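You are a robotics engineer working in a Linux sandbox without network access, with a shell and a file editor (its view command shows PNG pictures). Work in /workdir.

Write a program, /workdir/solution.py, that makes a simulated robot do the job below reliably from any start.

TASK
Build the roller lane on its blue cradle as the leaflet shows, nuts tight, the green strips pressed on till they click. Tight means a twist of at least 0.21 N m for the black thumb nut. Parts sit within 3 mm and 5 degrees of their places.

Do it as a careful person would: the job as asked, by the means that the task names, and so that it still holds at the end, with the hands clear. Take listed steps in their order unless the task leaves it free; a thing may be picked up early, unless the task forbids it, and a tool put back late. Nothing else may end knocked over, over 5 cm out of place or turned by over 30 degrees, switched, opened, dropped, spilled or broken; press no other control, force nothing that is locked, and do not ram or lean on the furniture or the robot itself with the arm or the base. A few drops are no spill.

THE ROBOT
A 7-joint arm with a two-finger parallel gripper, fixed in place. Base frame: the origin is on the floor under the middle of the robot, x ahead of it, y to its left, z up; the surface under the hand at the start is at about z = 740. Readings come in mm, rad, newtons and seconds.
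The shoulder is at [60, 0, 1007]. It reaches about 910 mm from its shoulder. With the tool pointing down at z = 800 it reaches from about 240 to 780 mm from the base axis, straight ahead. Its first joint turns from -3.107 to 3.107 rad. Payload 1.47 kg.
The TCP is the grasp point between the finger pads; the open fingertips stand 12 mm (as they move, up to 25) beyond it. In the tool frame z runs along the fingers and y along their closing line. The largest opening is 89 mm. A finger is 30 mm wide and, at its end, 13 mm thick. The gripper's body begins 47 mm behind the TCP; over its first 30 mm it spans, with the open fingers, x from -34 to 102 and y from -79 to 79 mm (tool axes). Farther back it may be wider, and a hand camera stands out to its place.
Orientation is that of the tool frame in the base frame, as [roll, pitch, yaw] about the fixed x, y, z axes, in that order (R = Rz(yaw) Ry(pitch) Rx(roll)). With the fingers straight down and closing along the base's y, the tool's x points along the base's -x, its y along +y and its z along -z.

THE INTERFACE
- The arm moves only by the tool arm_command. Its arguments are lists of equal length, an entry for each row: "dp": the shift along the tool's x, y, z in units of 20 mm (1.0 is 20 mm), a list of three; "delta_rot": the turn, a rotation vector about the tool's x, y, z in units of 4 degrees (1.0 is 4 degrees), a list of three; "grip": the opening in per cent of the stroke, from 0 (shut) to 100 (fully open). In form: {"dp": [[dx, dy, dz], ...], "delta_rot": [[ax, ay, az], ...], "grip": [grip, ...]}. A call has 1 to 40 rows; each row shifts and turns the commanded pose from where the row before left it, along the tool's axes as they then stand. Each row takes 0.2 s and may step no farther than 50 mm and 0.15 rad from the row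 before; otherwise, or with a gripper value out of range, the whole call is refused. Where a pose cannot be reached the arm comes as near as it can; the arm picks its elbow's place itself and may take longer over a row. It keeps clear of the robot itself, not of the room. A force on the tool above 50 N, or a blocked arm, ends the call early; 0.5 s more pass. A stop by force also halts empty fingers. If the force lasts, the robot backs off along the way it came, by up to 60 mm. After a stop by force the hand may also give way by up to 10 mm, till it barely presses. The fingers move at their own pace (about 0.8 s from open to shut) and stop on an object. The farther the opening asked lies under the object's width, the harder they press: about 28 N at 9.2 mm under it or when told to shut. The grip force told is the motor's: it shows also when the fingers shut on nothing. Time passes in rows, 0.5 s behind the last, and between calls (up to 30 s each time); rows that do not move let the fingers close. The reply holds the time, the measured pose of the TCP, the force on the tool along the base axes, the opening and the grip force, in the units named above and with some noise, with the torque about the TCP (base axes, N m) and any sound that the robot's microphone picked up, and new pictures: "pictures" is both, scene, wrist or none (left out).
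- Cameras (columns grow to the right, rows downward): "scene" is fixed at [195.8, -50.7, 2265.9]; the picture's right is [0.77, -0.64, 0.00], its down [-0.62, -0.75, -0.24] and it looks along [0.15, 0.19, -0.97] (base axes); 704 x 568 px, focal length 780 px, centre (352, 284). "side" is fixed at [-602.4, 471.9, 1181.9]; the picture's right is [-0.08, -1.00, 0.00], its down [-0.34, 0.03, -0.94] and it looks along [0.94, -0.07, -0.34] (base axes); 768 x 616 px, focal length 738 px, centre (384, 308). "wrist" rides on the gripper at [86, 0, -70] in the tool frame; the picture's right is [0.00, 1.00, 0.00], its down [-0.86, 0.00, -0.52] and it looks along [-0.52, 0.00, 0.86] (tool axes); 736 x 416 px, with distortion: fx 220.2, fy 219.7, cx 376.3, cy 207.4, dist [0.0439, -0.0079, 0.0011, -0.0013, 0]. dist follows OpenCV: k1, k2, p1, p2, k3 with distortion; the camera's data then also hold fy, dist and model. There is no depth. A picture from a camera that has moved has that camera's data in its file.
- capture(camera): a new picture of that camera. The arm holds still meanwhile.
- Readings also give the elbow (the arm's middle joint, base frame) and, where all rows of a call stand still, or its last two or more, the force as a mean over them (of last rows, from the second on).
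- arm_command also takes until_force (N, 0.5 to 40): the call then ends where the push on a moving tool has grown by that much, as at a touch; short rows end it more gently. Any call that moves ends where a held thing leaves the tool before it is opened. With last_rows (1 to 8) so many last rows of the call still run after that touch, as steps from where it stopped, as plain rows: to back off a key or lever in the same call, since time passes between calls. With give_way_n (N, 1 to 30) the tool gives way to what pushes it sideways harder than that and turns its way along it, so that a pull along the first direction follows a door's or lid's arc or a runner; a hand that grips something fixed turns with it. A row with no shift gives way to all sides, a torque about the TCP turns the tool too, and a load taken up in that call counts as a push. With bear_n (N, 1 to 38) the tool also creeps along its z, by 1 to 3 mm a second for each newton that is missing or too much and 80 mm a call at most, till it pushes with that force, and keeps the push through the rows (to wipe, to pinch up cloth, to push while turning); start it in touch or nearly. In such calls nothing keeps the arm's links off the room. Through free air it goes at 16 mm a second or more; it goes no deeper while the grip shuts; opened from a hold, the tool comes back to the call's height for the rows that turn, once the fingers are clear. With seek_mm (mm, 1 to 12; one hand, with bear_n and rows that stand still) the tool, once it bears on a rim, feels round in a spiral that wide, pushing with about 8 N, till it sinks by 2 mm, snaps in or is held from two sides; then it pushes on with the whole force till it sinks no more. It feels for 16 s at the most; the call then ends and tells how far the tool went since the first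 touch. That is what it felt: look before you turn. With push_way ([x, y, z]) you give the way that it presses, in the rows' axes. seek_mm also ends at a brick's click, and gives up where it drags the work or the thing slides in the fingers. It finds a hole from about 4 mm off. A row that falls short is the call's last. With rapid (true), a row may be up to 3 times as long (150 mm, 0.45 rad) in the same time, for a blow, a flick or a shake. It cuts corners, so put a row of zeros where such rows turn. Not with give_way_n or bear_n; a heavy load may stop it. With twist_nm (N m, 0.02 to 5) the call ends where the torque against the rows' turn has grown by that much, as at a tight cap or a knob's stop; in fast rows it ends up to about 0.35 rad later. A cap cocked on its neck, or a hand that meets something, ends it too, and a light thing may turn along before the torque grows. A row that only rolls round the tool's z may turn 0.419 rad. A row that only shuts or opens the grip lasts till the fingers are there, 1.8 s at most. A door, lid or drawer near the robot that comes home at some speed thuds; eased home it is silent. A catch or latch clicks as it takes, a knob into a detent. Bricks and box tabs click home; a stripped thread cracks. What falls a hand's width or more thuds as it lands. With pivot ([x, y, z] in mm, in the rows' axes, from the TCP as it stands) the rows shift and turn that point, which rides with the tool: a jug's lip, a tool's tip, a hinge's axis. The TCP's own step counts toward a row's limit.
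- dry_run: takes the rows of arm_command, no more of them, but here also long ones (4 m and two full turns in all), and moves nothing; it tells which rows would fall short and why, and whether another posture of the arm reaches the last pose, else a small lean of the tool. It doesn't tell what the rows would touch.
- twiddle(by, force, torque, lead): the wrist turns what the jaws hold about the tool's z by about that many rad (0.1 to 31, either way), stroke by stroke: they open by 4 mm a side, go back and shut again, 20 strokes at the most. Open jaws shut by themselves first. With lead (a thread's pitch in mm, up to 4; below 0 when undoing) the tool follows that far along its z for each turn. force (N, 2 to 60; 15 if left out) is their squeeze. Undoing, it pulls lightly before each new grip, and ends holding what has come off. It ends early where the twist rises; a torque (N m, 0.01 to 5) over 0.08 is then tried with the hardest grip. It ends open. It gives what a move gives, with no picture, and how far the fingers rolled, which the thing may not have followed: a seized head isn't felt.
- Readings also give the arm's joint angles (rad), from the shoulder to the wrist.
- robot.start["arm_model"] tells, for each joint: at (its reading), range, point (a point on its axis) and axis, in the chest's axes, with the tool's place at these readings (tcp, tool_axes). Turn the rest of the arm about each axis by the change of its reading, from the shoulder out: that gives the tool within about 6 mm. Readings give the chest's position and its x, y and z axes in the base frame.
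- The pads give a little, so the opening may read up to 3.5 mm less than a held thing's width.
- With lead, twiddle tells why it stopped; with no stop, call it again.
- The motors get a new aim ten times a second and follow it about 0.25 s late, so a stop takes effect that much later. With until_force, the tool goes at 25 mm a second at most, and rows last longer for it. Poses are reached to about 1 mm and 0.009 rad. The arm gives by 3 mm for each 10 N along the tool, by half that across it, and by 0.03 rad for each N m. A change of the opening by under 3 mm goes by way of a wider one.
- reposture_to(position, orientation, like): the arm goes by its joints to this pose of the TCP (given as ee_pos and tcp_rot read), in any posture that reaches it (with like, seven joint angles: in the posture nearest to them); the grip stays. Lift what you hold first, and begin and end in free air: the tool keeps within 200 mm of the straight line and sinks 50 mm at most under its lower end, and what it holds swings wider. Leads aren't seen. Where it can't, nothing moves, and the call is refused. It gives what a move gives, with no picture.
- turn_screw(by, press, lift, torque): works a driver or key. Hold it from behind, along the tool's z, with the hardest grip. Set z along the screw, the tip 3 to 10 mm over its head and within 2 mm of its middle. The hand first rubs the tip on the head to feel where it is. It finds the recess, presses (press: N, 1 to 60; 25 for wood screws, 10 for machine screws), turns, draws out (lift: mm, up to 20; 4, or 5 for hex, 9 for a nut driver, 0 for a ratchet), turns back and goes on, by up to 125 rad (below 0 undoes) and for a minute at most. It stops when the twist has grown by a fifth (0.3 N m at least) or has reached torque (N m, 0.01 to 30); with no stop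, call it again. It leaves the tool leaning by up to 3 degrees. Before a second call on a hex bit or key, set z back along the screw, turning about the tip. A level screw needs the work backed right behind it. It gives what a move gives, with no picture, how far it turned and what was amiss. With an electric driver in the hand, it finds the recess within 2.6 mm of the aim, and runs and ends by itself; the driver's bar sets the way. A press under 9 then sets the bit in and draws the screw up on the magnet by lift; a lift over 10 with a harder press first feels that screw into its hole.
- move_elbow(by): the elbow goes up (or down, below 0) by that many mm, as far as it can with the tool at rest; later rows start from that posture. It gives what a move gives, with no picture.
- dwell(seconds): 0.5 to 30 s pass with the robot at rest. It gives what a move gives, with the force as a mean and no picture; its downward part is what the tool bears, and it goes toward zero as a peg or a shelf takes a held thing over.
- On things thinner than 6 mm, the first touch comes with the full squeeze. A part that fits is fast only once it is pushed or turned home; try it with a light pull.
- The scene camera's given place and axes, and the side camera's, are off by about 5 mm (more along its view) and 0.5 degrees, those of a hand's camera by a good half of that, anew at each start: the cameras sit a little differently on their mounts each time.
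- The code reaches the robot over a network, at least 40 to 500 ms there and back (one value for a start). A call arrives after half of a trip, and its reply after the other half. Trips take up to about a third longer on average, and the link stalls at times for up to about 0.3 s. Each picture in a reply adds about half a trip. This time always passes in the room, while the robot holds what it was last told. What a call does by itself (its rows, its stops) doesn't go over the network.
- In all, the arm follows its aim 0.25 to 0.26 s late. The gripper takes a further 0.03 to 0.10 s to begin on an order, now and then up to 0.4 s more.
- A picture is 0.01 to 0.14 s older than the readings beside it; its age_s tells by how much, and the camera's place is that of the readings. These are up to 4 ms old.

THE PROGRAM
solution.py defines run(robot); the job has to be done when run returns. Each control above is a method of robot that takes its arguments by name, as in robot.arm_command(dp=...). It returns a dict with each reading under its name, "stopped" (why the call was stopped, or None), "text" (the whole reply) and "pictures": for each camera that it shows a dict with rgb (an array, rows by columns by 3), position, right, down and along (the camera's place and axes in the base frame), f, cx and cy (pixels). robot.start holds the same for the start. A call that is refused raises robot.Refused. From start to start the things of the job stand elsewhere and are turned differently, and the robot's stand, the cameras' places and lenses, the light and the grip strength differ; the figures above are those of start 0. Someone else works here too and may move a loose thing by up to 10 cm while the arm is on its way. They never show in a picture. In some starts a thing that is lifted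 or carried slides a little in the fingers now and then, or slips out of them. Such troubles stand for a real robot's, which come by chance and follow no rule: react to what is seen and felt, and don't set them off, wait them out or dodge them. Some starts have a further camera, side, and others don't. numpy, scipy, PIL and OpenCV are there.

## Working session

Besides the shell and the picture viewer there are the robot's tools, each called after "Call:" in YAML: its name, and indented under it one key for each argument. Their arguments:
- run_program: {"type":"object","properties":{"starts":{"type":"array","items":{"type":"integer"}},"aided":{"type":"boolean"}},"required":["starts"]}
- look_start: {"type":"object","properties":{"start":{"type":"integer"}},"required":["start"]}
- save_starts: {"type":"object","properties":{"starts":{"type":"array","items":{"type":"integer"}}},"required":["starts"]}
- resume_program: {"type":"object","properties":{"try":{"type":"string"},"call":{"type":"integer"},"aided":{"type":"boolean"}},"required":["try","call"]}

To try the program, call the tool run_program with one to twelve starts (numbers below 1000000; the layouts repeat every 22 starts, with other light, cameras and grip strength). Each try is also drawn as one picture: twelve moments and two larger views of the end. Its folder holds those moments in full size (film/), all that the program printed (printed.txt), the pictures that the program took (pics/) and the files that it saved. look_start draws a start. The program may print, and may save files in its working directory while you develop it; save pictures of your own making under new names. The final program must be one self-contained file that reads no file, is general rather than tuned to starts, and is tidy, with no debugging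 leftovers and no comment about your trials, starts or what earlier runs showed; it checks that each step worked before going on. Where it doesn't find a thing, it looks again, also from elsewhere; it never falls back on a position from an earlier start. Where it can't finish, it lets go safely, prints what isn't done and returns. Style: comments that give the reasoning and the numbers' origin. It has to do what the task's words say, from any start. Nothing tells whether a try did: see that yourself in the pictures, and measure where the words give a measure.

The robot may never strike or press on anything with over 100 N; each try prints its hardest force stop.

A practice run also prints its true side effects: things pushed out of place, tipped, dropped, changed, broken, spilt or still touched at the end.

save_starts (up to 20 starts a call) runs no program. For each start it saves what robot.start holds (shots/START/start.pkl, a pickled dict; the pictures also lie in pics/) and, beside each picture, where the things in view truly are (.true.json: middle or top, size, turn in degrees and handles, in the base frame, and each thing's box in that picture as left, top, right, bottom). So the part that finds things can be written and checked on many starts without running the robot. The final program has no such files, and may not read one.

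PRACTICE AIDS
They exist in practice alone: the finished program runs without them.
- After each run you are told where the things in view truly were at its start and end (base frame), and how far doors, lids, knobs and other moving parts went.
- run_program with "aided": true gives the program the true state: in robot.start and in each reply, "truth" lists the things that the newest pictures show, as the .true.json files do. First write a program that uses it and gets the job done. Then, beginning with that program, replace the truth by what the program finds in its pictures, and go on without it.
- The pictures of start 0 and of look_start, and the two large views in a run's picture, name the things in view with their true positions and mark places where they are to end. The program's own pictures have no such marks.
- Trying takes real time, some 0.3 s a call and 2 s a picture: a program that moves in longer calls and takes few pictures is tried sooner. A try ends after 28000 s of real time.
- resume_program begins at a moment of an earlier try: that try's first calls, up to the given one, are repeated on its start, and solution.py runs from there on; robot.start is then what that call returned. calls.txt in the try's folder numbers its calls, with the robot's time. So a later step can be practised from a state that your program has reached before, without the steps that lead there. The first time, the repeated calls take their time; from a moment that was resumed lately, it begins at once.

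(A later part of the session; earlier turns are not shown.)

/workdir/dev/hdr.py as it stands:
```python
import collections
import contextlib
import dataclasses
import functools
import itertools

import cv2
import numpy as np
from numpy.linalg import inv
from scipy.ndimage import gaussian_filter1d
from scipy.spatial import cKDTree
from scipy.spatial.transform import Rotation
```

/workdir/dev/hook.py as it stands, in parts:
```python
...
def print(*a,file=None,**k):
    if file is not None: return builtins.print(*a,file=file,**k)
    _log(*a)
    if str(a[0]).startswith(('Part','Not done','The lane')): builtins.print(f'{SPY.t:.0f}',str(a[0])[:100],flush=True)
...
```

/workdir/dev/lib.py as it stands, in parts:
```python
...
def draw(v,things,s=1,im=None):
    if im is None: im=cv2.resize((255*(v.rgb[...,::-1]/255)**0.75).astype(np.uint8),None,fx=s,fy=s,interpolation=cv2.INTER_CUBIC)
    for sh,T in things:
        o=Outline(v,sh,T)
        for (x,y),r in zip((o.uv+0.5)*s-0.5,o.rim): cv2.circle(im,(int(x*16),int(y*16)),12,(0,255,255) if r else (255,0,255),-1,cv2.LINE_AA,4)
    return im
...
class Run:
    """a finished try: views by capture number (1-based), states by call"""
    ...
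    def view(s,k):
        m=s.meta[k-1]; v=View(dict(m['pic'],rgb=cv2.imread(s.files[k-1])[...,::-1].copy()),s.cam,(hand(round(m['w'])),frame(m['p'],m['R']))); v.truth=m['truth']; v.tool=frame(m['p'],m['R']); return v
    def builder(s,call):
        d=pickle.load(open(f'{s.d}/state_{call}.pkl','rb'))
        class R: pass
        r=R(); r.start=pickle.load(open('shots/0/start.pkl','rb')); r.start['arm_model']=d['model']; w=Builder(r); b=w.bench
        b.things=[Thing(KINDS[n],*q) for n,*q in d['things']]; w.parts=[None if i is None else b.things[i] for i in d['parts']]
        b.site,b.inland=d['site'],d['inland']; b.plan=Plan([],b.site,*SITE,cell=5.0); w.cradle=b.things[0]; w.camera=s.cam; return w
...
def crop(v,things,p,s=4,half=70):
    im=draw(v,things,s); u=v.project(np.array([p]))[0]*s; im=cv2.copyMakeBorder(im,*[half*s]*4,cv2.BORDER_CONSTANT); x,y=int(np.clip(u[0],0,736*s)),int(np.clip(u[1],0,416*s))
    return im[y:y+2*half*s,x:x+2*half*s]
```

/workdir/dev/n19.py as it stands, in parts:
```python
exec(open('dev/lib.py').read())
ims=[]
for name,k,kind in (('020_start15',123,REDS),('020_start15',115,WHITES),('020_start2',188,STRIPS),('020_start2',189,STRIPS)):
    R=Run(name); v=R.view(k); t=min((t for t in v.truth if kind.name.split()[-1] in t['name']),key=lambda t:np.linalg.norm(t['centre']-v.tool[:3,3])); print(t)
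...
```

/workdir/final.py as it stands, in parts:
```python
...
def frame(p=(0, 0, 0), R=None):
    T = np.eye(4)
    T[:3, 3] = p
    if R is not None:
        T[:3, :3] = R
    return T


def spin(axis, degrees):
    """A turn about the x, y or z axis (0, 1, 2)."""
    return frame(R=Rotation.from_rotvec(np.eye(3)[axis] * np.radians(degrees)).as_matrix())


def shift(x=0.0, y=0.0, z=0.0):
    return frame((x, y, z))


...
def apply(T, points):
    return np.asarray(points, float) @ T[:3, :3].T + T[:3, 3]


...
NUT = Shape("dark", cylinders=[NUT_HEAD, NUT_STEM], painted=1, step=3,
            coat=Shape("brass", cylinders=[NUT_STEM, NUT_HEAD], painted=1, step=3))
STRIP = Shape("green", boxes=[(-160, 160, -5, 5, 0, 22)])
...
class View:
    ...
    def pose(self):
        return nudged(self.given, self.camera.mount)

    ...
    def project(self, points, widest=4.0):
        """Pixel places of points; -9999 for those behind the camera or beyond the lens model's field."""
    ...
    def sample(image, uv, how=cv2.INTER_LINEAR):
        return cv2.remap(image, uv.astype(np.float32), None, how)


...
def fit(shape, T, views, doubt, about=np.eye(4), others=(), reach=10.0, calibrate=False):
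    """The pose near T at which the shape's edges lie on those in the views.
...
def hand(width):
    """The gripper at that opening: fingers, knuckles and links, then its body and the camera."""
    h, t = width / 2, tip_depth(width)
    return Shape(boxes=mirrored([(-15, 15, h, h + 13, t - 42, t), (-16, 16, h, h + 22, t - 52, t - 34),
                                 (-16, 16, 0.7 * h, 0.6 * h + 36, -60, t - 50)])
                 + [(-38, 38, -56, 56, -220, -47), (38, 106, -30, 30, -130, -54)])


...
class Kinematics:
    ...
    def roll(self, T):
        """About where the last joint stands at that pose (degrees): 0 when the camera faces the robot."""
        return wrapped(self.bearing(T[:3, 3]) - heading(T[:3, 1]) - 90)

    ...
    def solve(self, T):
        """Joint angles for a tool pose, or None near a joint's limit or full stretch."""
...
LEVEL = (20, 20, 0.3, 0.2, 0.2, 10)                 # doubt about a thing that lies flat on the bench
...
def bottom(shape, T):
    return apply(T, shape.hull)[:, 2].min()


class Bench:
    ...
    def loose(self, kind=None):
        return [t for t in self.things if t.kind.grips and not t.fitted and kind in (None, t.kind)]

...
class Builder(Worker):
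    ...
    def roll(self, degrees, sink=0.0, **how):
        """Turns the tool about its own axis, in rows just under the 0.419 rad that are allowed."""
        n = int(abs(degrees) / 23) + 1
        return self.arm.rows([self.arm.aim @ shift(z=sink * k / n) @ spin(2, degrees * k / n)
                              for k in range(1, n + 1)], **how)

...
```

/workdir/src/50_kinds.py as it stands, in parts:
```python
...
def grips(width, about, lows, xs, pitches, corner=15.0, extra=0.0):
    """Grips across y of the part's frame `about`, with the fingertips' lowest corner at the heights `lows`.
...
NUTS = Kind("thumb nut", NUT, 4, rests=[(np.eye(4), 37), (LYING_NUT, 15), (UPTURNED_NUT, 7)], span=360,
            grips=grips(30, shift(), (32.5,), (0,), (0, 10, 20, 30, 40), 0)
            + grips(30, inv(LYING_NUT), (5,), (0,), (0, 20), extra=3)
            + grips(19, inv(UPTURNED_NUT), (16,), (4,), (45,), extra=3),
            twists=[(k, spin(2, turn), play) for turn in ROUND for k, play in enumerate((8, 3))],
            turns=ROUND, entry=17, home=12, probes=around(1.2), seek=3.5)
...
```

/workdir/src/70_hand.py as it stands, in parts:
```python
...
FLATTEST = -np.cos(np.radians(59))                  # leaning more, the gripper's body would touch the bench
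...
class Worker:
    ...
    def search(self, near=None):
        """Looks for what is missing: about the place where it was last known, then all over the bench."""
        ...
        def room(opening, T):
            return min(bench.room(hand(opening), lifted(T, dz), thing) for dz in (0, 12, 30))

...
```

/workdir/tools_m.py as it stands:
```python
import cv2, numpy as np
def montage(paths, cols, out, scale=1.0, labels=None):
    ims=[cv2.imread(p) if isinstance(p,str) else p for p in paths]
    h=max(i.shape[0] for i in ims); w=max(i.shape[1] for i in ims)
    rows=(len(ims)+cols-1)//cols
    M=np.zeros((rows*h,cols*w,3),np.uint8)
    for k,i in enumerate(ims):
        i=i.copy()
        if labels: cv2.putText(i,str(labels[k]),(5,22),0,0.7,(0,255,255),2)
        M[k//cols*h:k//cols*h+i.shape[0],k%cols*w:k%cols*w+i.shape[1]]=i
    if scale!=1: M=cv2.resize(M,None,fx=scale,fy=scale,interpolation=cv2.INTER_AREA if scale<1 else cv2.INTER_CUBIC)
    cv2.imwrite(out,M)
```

View /workdir/t.png

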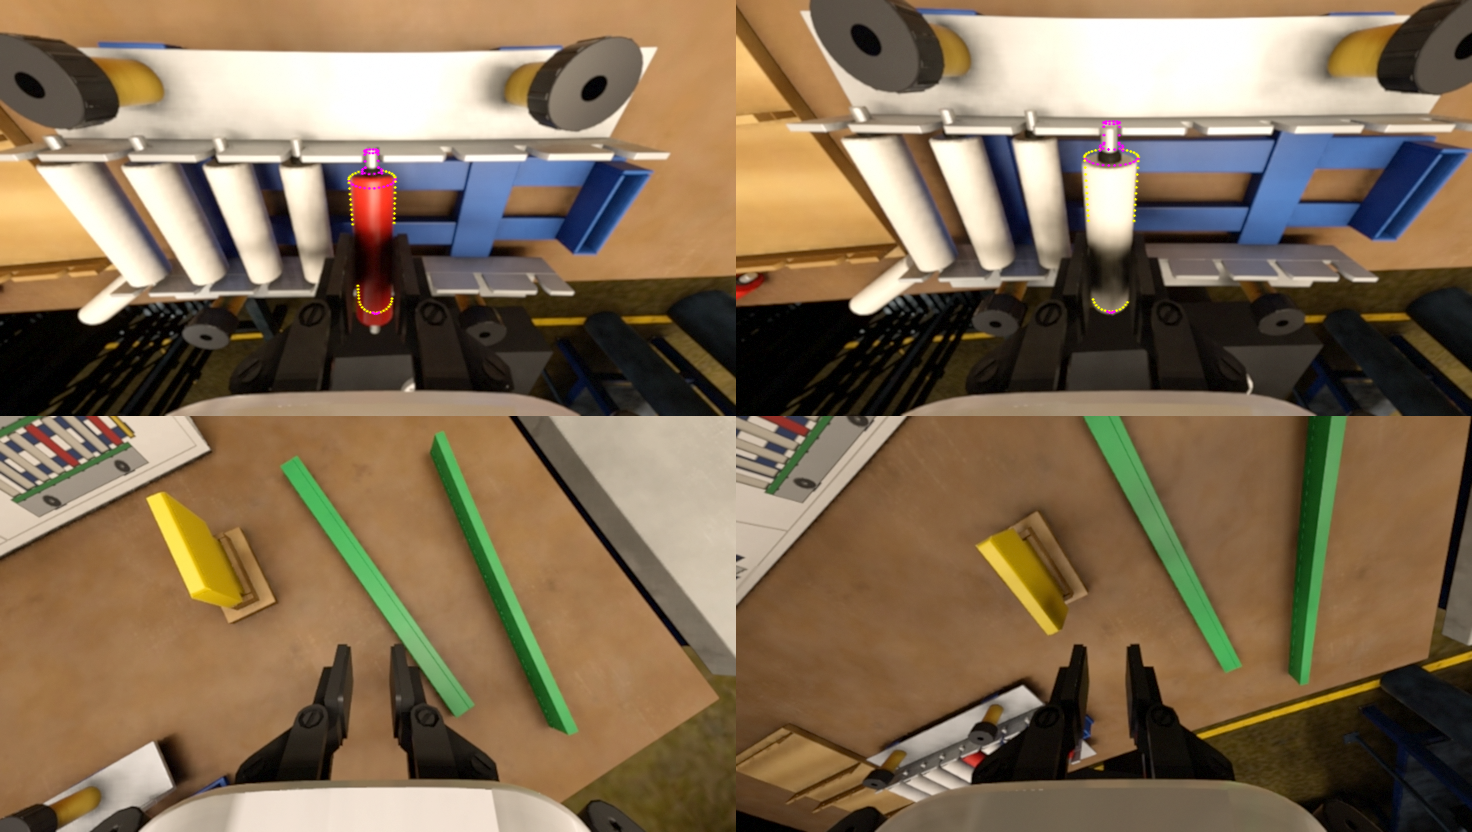

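```bash
cd /workdir && export OMP_NUM_THREADS=1 OPENBLAS_NUM_THREADS=1 && cat > dev/n20.py <<'E'
exec(open('dev/lib.py').read())
R=Run('020_start2'); ims=[]; prof=[]
T=frame((699,172,745))@spin(2,49)@spin(0,90)@shift(z=-11)
for k in (172,173,174,175,176,177,178,188,189,190,161,162):
    v=R.view(k); e=apply(inv(T),v.pose[:3,3]); print(k,e.round(0))
    c=min((apply(T,(x,0,11)) for x in range(-160,161,20)),key=lambda p:np.linalg.norm(v.project(p[None])[0]-(368,150)))
    ims.append(cv2.putText(crop(v,[],c,4,48).copy(),str(k),(5,25),0,0.8,(255,255,255),2))
cv2.imwrite('t.png',np.vstack([np.hstack(ims[i:i+4]) for i in (0,4,8)]))
E
python3 dev/n20.py
```

```text
172 [-62. 224. -21.]
173 [104. 225.  -1.]
174 [ 15. 224. 128.]
175 [ 94. 137. -10.]
176 [-69. 255. -33.]
177 [131. 255. -10.]
178 [ 28. 256. 148.]
188 [-62. 229. -27.]
189 [103. 228.  -9.]
190 [ 17. 229. 122.]
161 [131. 256.  17.]
162 [ 21. 256. 172.]
```

View /workdir/t.png

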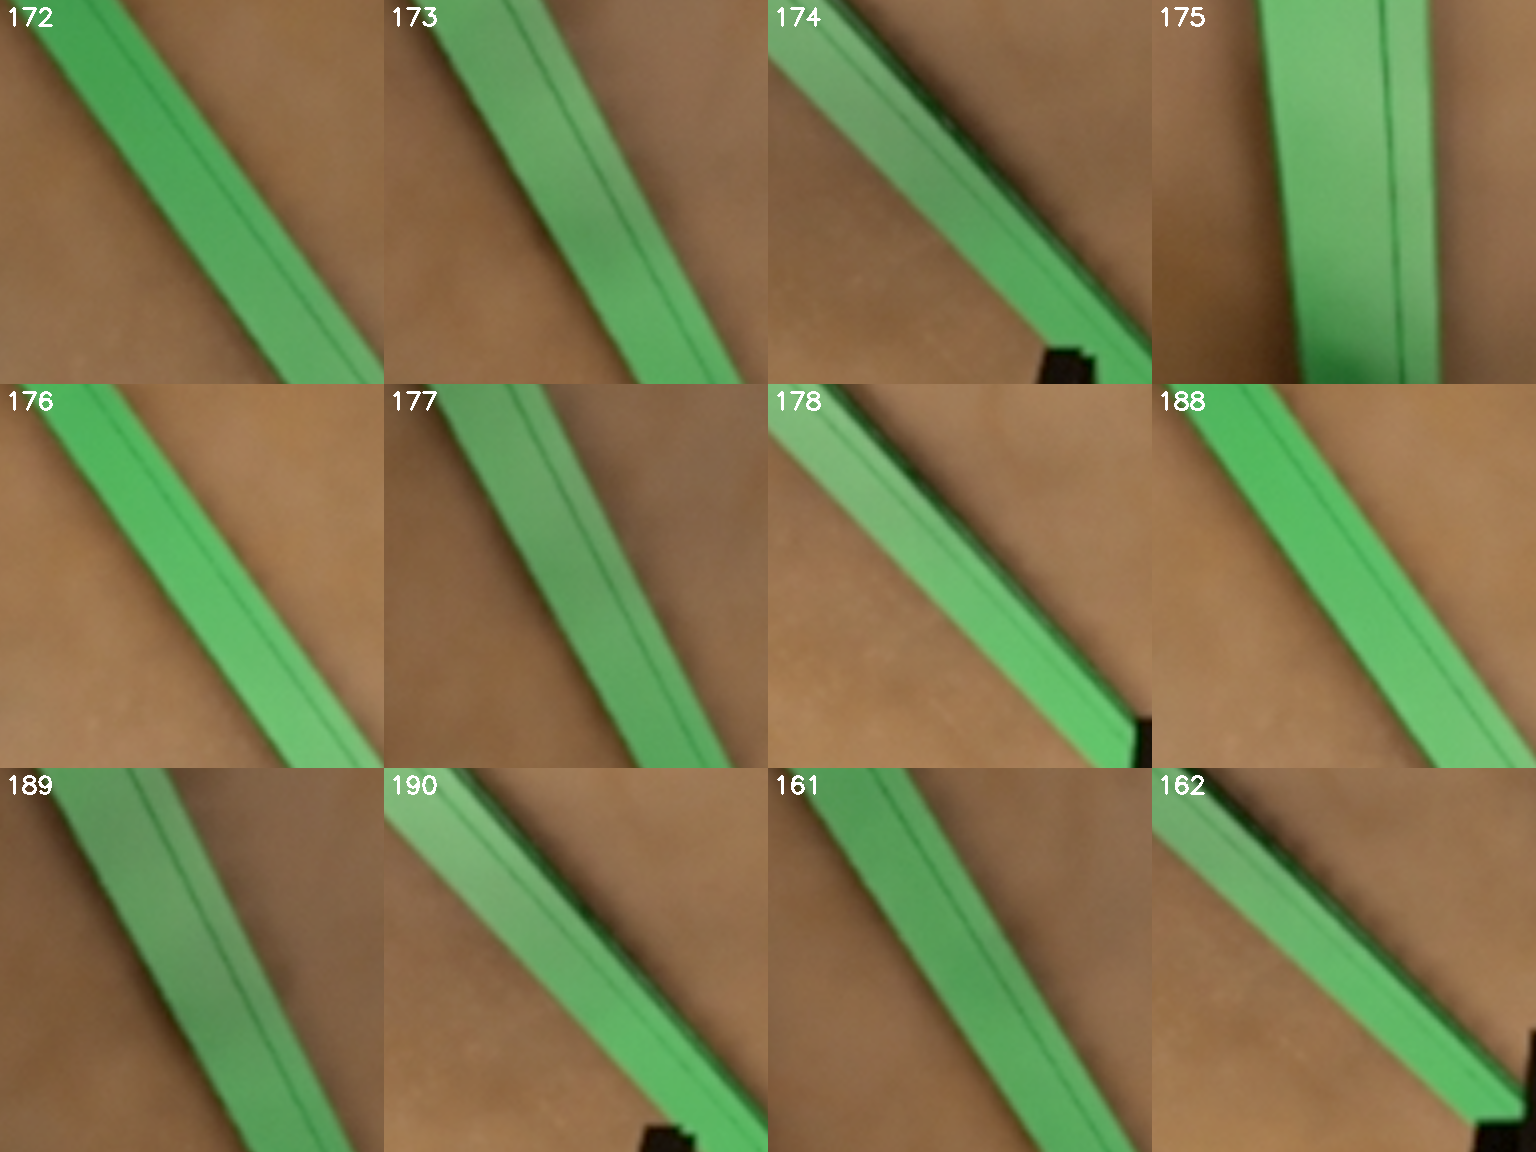

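```bash
cd /workdir && grep -E "#(40[89]|41[0-9]|420) " runs/020_start16/moves.txt | cut -c1-330; grep -h UNWIND runs/020_*/log.txt | cut -c1-90; python3 - <<'E'
import pickle,numpy as np
m=pickle.load(open('/workdir/shots/0/start.pkl','rb'))['arm_model']
for k,v in m.items(): print(k,np.round(v,3).tolist())
E
```

```text
783.8 #408 arm_ n=1  p=[381.9, 348.3, 819.7] F=[0.4, -0.5, 0.1] M=[-0.02, 0.02, 0.04] w=39.2 q3=0.05 q7=2.53 
787.0 #409 arm_ n=13  p=[381.4, 347.9, 819.2] F=[0.3, -1.2, -0.1] M=[-0.02, -0.02, 0.0] w=39.2 q3=0.75 q7=-2.32 
788.0 #410 arm_ n=1  p=[380.7, 349.9, 819.6] F=[-0.2, 3.8, -0.3] M=[0.08, -0.02, 0.03] w=29.8 q3=0.75 q7=-2.31 
791.2 #411 arm_ n=13 {'twist_nm': 0.1} p=[381.5, 349.4, 818.7] F=[-1.1, 0.3, -0.2] M=[0.02, -0.03, -0.03] w=29.8 q3=0.05 q7=2.54 
792.2 #412 arm_ n=1  p=[381.5, 349.4, 818.7] F=[0.1, 0.8, 1.1] M=[-0.02, 0.02, 0.0] w=39.1 q3=0.05 q7=2.54 
795.4 #413 arm_ n=13  p=[381.8, 348.9, 818.6] F=[0.8, -1.0, -0.5] M=[0.0, 0.04, -0.02] w=39.1 q3=0.75 q7=-2.32 
796.4 #414 arm_ n=1  p=[381.6, 350.1, 818.8] F=[-1.1, 3.0, 2.5] M=[0.04, -0.02, 0.05] w=29.6 q3=0.75 q7=-2.32 
798.6 #415 arm_ n=13 {'twist_nm': 0.1} p=[380.5, 348.8, 817.9] F=[-1.8, -0.6, 1.9] M=[-0.01, 0.01, -0.1] w=29.6 q3=0.36 q7=0.13 ['stopped in row 9: the torque grew by the amount asked; the commanded pose is now the measured one']
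799.6 #416 arm_ n=1  p=[381.2, 349.1, 817.8] F=[-0.5, 0.0, -0.6] M=[0.03, 0.01, 0.02] w=39.2 q3=0.36 q7=0.13 
800.8 #417 arm_ n=3  p=[381.1, 349.6, 818.3] F=[1.1, -0.5, 0.4] M=[0.02, 0.0, -0.02] w=39.2 q3=0.53 q7=-0.99 
812.9 #418 twid n=0 {'by': 20, 'force': 15, 'torque': 0.31, 'lead': 1.25} p=[381.4, 350.0, 818.5] F=[1.0, 0.8, -0.2] M=[-0.02, 0.03, 0.03] w=44.8 q3=0.48 q7=-0.66 ['fingers rolled: 0.192', 'strokes: 2', 'stopped: the twist at the wrist rose to the torque asked for']
814.3 #419 arm_ n=4  p=[380.6, 350.5, 849.7] F=[0.9, -0.7, -0.7] M=[0.0, 0.01, 0.01] w=44.8 q3=0.50 q7=-0.69 
817.8 #420 arm_ n=13  p=[326.0, 290.0, 841.7] F=[0.7, 0.2, 0.1] M=[0.01, 0.0, -0.04] w=44.8 q3=0.87 q7=-2.62 
985 #484 p85 UNWIND [-1.213, -0.166, 1.763, 2.267, 0.215, 0.853, -0.016]
155 #65 p20 UNWIND [1.712, 0.223, -1.306, 2.147, 0.264, 0.949, -0.363]
199 #95 p31 UNWIND [-0.473, 0.269, 1.353, 2.574, 1.117, -0.396, -1.061]
545 #275 p53 UNWIND [-0.955, -0.449, 1.541, 2.426, 0.764, 0.586, -0.4]
827 #428 p71 UNWIND [-1.848, 0.113, 3.086, 2.601, 3.086, -0.017, -3.089]
831 #430 p71 UNWIND [-0.956, 0.209, 1.906, 2.004, 2.861, -0.967, -2.889]
570 #258 p46 UNWIND [-1.48, 0.735, 1.491, 2.344, 1.37, -0.782, -1.574]
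922 #415 p62 UNWIND [-0.555, 0.559, 1.311, 2.496, 1.145, -0.628, -1.229]
590 #272 p47 UNWIND [-0.503, 0.379, 1.47, 2.716, 0.953, -0.538, -0.949]
1353 #663 p127 UNWIND [2.281, -0.066, -1.485, 2.773, 0.415, -0.164, -0.422]
1797 #924 p215 UNWIND [-0.129, 0.339, 1.312, 2.011, -0.374, 1.066, 0.428]
508 #267 p47 UNWIND [2.232, -0.358, -1.456, 2.841, 0.911, -0.567, -0.852]
810 #423 p66 UNWIND [0.623, 0.613, 1.358, 2.126, 2.412, -1.014, -2.213]
1386 #633 p121 UNWIND [1.503, -0.281, -2.18, 2.7, 0.578, -0.476, -0.576]
at [1.288, -0.564, -0.68, 2.172, -0.346, 1.435, -2.404]
range [[-3.054, 3.054], [-2.025, 2.059], [-3.054, 3.054], [-0.052, 3.159], [-3.054, 3.054], [-1.658, 3.107], [-3.054, 3.054]]
point [[60.0, 0.0, 0.0], [60.0, 0.0, 0.0], [16.2, -150.4, 247.6], [57.5, -126.5, 269.4], [333.8, 88.8, 295.4], [333.8, 88.8, 295.4], [390.0, 139.8, 198.4]]
axis [[0.0, 0.0, 1.0], [-0.96, 0.279, 0.0], [-0.149, -0.513, 0.845], [-0.598, 0.727, 0.336], [0.734, 0.666, -0.135], [-0.672, 0.74, -0.0], [0.0, 0.0, -1.0]]Traceback (most recent call last):
  File "<stdin>", line 3, in <module>
    return _wrapfunc(a, 'round', decimals=decimals, out=out)
    return _wrapit(obj, method, *args, **kwds)
    result = getattr(arr, method)(*args, **kwds)
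numpy._core._exceptions._UFuncOutputCastingError: Cannot cast ufunc 'multiply' output from dtype('float64') to dtype('bool') with casting rule 'same_kind'
```

```bash
cd /workdir && export OMP_NUM_THREADS=1 OPENBLAS_NUM_THREADS=1 && ls runs/020_start17/state_* runs/020_start18/state_6* runs/020_start2/state_[789]* && cat > dev/n21.py <<'E'
exec(open('dev/lib.py').read())
R=Run('020_start17'); w=R.builder(321); b=w.bench
nut=[t for t in b.loose(NUTS) if t.pose[2,2]<0.5][0]
print(apply(inv(b.site),w.kin.shoulder))
for cost,i,twist,opening in NUTS.options:
    _,grip,width=NUTS.grips[i]; tool=nut.pose@twist@grip
    if tool[2,2]>FLATTEST: continue
    print(i,cost,opening,tool[:3,2],'bottom',round(bottom(hand(opening),tool)-740,1),'room',round(b.room(hand(opening),tool,nut),1),'roll',round(w.kin.roll(tool)),w.kin.solve(tool) is not None)
v=R.view(68); cv2.imwrite('t.png',draw(v,[(NUT,nut.pose)],2))
E
python3 dev/n21.py | sort -n | awk '{k=$1" "$3} c[k]++<2'
```

```text
runs/020_start17/state_134.pkl
runs/020_start17/state_204.pkl
runs/020_start17/state_27.pkl
runs/020_start17/state_281.pkl
runs/020_start17/state_321.pkl
runs/020_start17/state_351.pkl
runs/020_start17/state_394.pkl
runs/020_start17/state_424.pkl
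runs/020_start17/state_467.pkl
runs/020_start17/state_497.pkl
runs/020_start17/state_527.pkl
runs/020_start17/state_62.pkl
runs/020_start17/state_99.pkl
runs/020_start18/state_606.pkl
runs/020_start18/state_648.pkl
runs/020_start18/state_670.pkl
runs/020_start2/state_714.pkl
runs/020_start2/state_747.pkl
runs/020_start2/state_796.pkl
runs/020_start2/state_834.pkl
runs/020_start2/state_881.pkl
runs/020_start2/state_91.pkl
runs/020_start2/state_928.pkl
runs/020_start2/state_950.pkl
runs/020_start2/state_972.pkl
[  24.56 -398.26  267.35]
10 3.0 46 [ 0.67 -0.46 -0.58] bottom -11.2 room -24.0 roll 32 True
10 3.0 46 [ 0.73 -0.22 -0.65] bottom 4.8 room -9.5 roll 37 True
10 4.0 36 [ 0.67 -0.46 -0.58] bottom -9.4 room -24.0 roll 32 True
10 4.0 36 [ 0.73 -0.22 -0.65] bottom 4.2 room -10.1 roll 37 True
11 3.0 46 [ 0.67 -0.46 -0.58] bottom -11.2 room -24.0 roll 32 True
11 3.0 46 [ 0.73 -0.22 -0.65] bottom 4.8 room -9.5 roll 37 True
11 4.0 36 [ 0.67 -0.46 -0.58] bottom -9.4 room -24.0 roll 32 True
11 4.0 36 [ 0.73 -0.22 -0.65] bottom 4.2 room -10.1 roll 37 True
12 3.0 46 [ 0.67 -0.46 -0.58] bottom -22.1 room -24.0 roll -148 True
12 3.0 46 [ 0.73 -0.22 -0.65] bottom -14.2 room -12.7 roll -143 True
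12 4.0 36 [ 0.67 -0.46 -0.58] bottom -22.1 room -24.0 roll -148 True
12 4.0 36 [ 0.73 -0.22 -0.65] bottom -14.2 room -12.7 roll -143 True
13 3.0 46 [ 0.67 -0.46 -0.58] bottom -22.1 room -24.0 roll -148 True
13 3.0 46 [ 0.73 -0.22 -0.65] bottom -14.2 room -12.7 roll -143 True
13 4.0 36 [ 0.67 -0.46 -0.58] bottom -22.1 room -24.0 roll -148 True
13 4.0 36 [ 0.73 -0.22 -0.65] bottom -14.2 room -12.7 roll -143 True
14 4.0 46 [ 0.53 -0.5  -0.69] bottom -9.4 room -16.8 roll -148 True
14 4.0 46 [ 0.61 -0.18 -0.77] bottom 6.9 room -7.6 roll -143 True
14 5.0 36 [ 0.53 -0.5  -0.69] bottom -7.7 room -16.8 roll -148 True
14 5.0 36 [ 0.61 -0.18 -0.77] bottom 6.1 room -5.8 roll -143 True
15 4.0 46 [ 0.53 -0.5  -0.69] bottom -9.4 room -16.8 roll -148 True
15 4.0 46 [ 0.61 -0.18 -0.77] bottom 6.9 room -7.6 roll -143 True
15 5.0 36 [ 0.53 -0.5  -0.69] bottom -7.7 room -16.8 roll -148 True
15 5.0 36 [ 0.61 -0.18 -0.77] bottom 6.1 room -5.8 roll -143 True
16 4.0 46 [ 0.53 -0.5  -0.69] bottom -9.4 room -16.8 roll 32 True
16 4.0 46 [ 0.61 -0.18 -0.77] bottom 6.9 room -7.6 roll 37 True
16 5.0 36 [ 0.53 -0.5  -0.69] bottom -7.7 room -16.8 roll 32 True
16 5.0 36 [ 0.61 -0.18 -0.77] bottom 6.1 room -5.8 roll 37 True
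17 4.0 46 [ 0.53 -0.5  -0.69] bottom -9.4 room -16.8 roll 32 True
17 4.0 46 [ 0.61 -0.18 -0.77] bottom 6.9 room -7.6 roll 37 True
17 5.0 36 [ 0.53 -0.5  -0.69] bottom -7.7 room -16.8 roll 32 True
17 5.0 36 [ 0.61 -0.18 -0.77] bottom 6.1 room -5.8 roll 37 True
18 3.0 46 [ 0. -0. -1.] bottom 6.5 room -6.2 roll 36 True
18 3.0 46 [ 0.16  0.46 -0.87] bottom -10.3 room -8.8 roll 41 True
18 4.0 36 [ 0. -0. -1.] bottom 5.5 room -5.8 roll 36 True
18 4.0 36 [ 0.16  0.46 -0.87] bottom -8.7 room -7.2 roll 41 True
19 3.0 46 [ 0. -0. -1.] bottom 6.5 room -6.2 roll -144 True
19 3.0 46 [ 0.16  0.46 -0.87] bottom -10.3 room -8.8 roll -139 False
19 4.0 36 [ 0. -0. -1.] bottom 5.5 room -5.8 roll -144 True
19 4.0 36 [ 0.16  0.46 -0.87] bottom -8.7 room -7.2 roll -139 False
20 5.0 46 [ 0.19 -0.84 -0.52] bottom -18.2 room -16.7 roll 21 True
20 5.0 46 [ 0.22 -0.52 -0.83] bottom -9.7 room -8.2 roll 31 True
20 6.0 36 [ 0.19 -0.84 -0.52] bottom -14.5 room -13.0 roll 21 True
20 6.0 36 [ 0.22 -0.52 -0.83] bottom -8.1 room -6.6 roll 31 True
21 5.0 46 [-0.16  0.56 -0.81] bottom -10.4 room -8.9 roll -140 False
21 5.0 46 [-0.33  0.1  -0.94] bottom 6.4 room -5.9 roll -145 True
21 6.0 36 [-0.16  0.56 -0.81] bottom -8.7 room -7.2 roll -140 False
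21 6.0 36 [-0.33  0.1  -0.94] bottom 5.5 room -6.1 roll -145 True
22 5.0 46 [-0.16  0.56 -0.81] bottom -10.4 room -8.9 roll 40 True
22 5.0 46 [-0.33  0.1  -0.94] bottom 6.4 room -5.9 roll 35 True
22 6.0 36 [-0.16  0.56 -0.81] bottom -8.7 room -7.2 roll 40 True
22 6.0 36 [-0.33  0.1  -0.94] bottom 5.5 room -6.1 roll 35 True
23 5.0 46 [ 0.19 -0.84 -0.52] bottom -18.2 room -16.7 roll -159 True
23 5.0 46 [ 0.22 -0.52 -0.83] bottom -9.7 room -8.2 roll -149 True
23 6.0 36 [ 0.19 -0.84 -0.52] bottom -14.5 room -16.1 roll -159 True
23 6.0 36 [ 0.22 -0.52 -0.83] bottom -8.1 room -6.6 roll -149 True
24 7.75 35 [-0.79  0.24 -0.57] bottom -3.3 room -2.3 roll -148 True
24 8.75 25 [-0.79  0.24 -0.57] bottom -3.6 room -2.1 roll -148 True
25 7.75 35 [-0.79  0.24 -0.57] bottom 4.5 room 0.0 roll -148 True
25 8.75 25 [-0.79  0.24 -0.57] bottom 4.3 room 1.0 roll -148 True
26 7.75 35 [-0.79  0.24 -0.57] bottom -25.6 room -24.1 roll 32 True
26 8.75 25 [-0.79  0.24 -0.57] bottom -25.6 room -24.1 roll 32 True
27 7.75 35 [-0.79  0.24 -0.57] bottom -33.5 room -32.0 roll 32 True
27 8.75 25 [-0.79  0.24 -0.57] bottom -33.5 room -32.0 roll 32 True
28 7.75 35 [-0.79  0.24 -0.57] bottom 4.5 room 0.0 roll -148 True
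28 8.75 25 [-0.79  0.24 -0.57] bottom 4.3 room 1.0 roll -148 True
29 7.75 35 [-0.79  0.24 -0.57] bottom -3.3 room -2.3 roll -148 True
29 8.75 25 [-0.79  0.24 -0.57] bottom -3.6 room -2.1 roll -148 True
30 7.75 35 [-0.79  0.24 -0.57] bottom -33.5 room -32.0 roll 32 True
30 8.75 25 [-0.79  0.24 -0.57] bottom -33.5 room -32.0 roll 32 True
31 7.75 35 [-0.79  0.24 -0.57] bottom -25.6 room -24.1 roll 32 True
31 8.75 25 [-0.79  0.24 -0.57] bottom -25.6 room -24.1 roll 32 True
```

View /workdir/t.png

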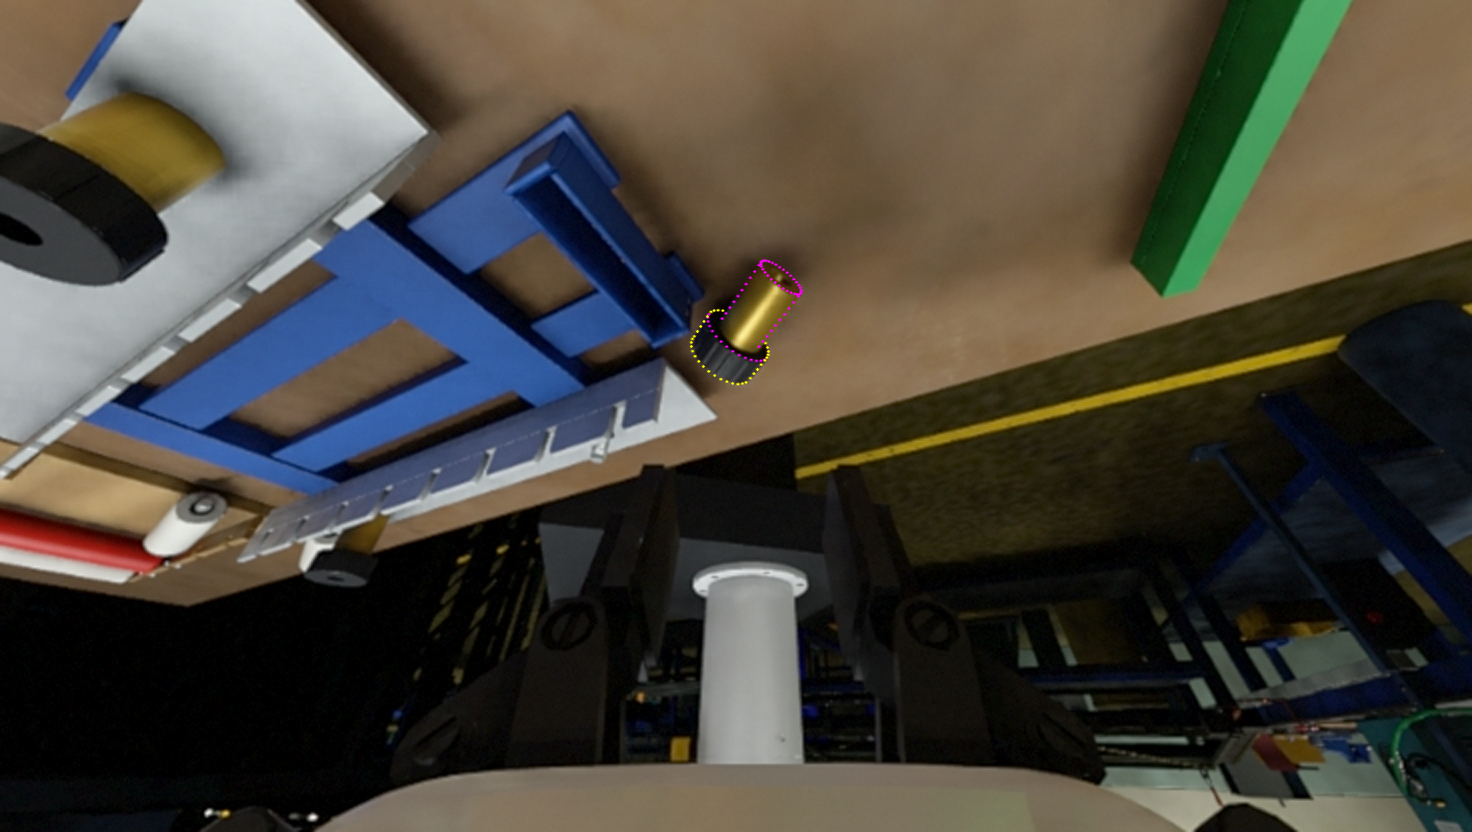

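```bash
cd /workdir && export OMP_NUM_THREADS=1 OPENBLAS_NUM_THREADS=1 && cat > dev/n22.py <<'E'
exec(open('dev/lib.py').read())
import re
def seam(T,views):
    xs,zs=np.arange(-150,151,2.0),np.arange(2,20.1,0.5); total=0; wsum=1e-9
    for view in views:
        eye=apply(inv(T),view.pose[:3,3])
        P=np.stack(np.broadcast_arrays(xs[:,None],5*np.sign(eye[1]),zs),-1)
        uv=view.project(apply(T,P)); ok=(view.sample(view.open,uv).min(1)>250)&(view.sample(view.maps['green'],uv).min(1)>128)
        size=np.linalg.norm(uv[:,0]-uv[:,-1],axis=1)/18
        tone=np.log(view.sample(view.rgb[...,1].astype(np.float32),uv,cv2.INTER_CUBIC).clip(0)+10)
        w=ok*size**3; total=total+w@tone; wsum+=w.sum()
    p=total/wsum; dip=(p[:-8]+p[8:])/2-p[4:-4]; z=zs[4:-4]
    return dip[np.abs(z-6)<=1.5].max(),dip[np.abs(z-16)<=1.5].max()
for name in sys.argv[1:]:
    R=Run(name); out=[]
    for l in open(R.d+'/log.txt'):
        m=re.search(r'p(\d+)   measure 3 guide strip',l)
        if not m: continue
        k=int(m[1]); V=[R.view(j) for j in (k-2,k-1,k)]
        c=[t for t in V[-1].truth+V[0].truth if 'strip' in t['name']]; P=np.array(re.search(r'\[(.*?)\]',l)[1].split(),float)
        site=pickle.load(open(glob.glob(R.d+'/state_*')[0],'rb'))['site']; t=min(c,key=lambda t:np.linalg.norm(t['centre']-apply(site,P)))
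        if t['centre'][2]>780: continue
        T=frame(t['centre'])@spin(2,t['yaw'])@spin(0,t['tilt'])@shift(z=-11); T=fit(STRIP,T,V,LEVEL,frame(R=T[:3,:3].T),reach=3)
        out.append(f"{t['tilt']}:%.3f/%.3f"%seam(T,V))
    print(name,out[:8],flush=True)
E
python3 dev/n22.py 020_start{2,15,16,19,20,21} 019_start{1,3,4,7,8,9,10,11,13,14}
```

```text
020_start2 ['0:0.006/0.007', '90:0.000/0.104', '90:-0.000/0.103', '90:0.000/0.114', '0:0.012/0.009', '90:0.000/0.116', '90:0.000/0.116', '90:0.001/0.116']
020_start15 ['0:-0.001/0.014', '0:0.003/0.010']
020_start16 ['0:0.028/0.000', '0:0.015/0.006', '0:0.029/-0.002', '0:0.003/-0.001', '0:0.002/0.004', '0:-0.006/0.000']
020_start19 ['0:-0.003/-0.002', '0:-0.005/0.024']
020_start20 ['0:-0.009/0.013', '0:0.001/0.015']
020_start21 ['0:0.006/0.004', '0:-0.004/0.022']
019_start1 ['0:-0.003/0.012', '0:-0.016/0.020']
019_start3 ['0:0.021/0.001', '0:-0.013/0.004', '0:-0.013/0.005']
019_start4 ['0:-0.000/0.002', '0:0.002/0.002']
019_start7 ['0:-0.002/0.004', '0:0.039/0.002']
019_start8 ['0:-0.002/0.027', '0:-0.004/0.030']
019_start9 ['0:0.010/-0.000', '0:0.003/0.004', '0:-0.005/0.002']
019_start10 ['0:0.041/0.004', '0:-0.005/0.002']
019_start11 ['0:-0.001/0.012', '0:0.007/-0.000']
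019_start13 ['0:0.040/0.007', '0:-0.006/0.023', '0:0.003/0.006', '0:0.003/0.066']
019_start14 ['0:0.039/0.003', '0:0.008/0.015', '0:-0.005/0.012']
```

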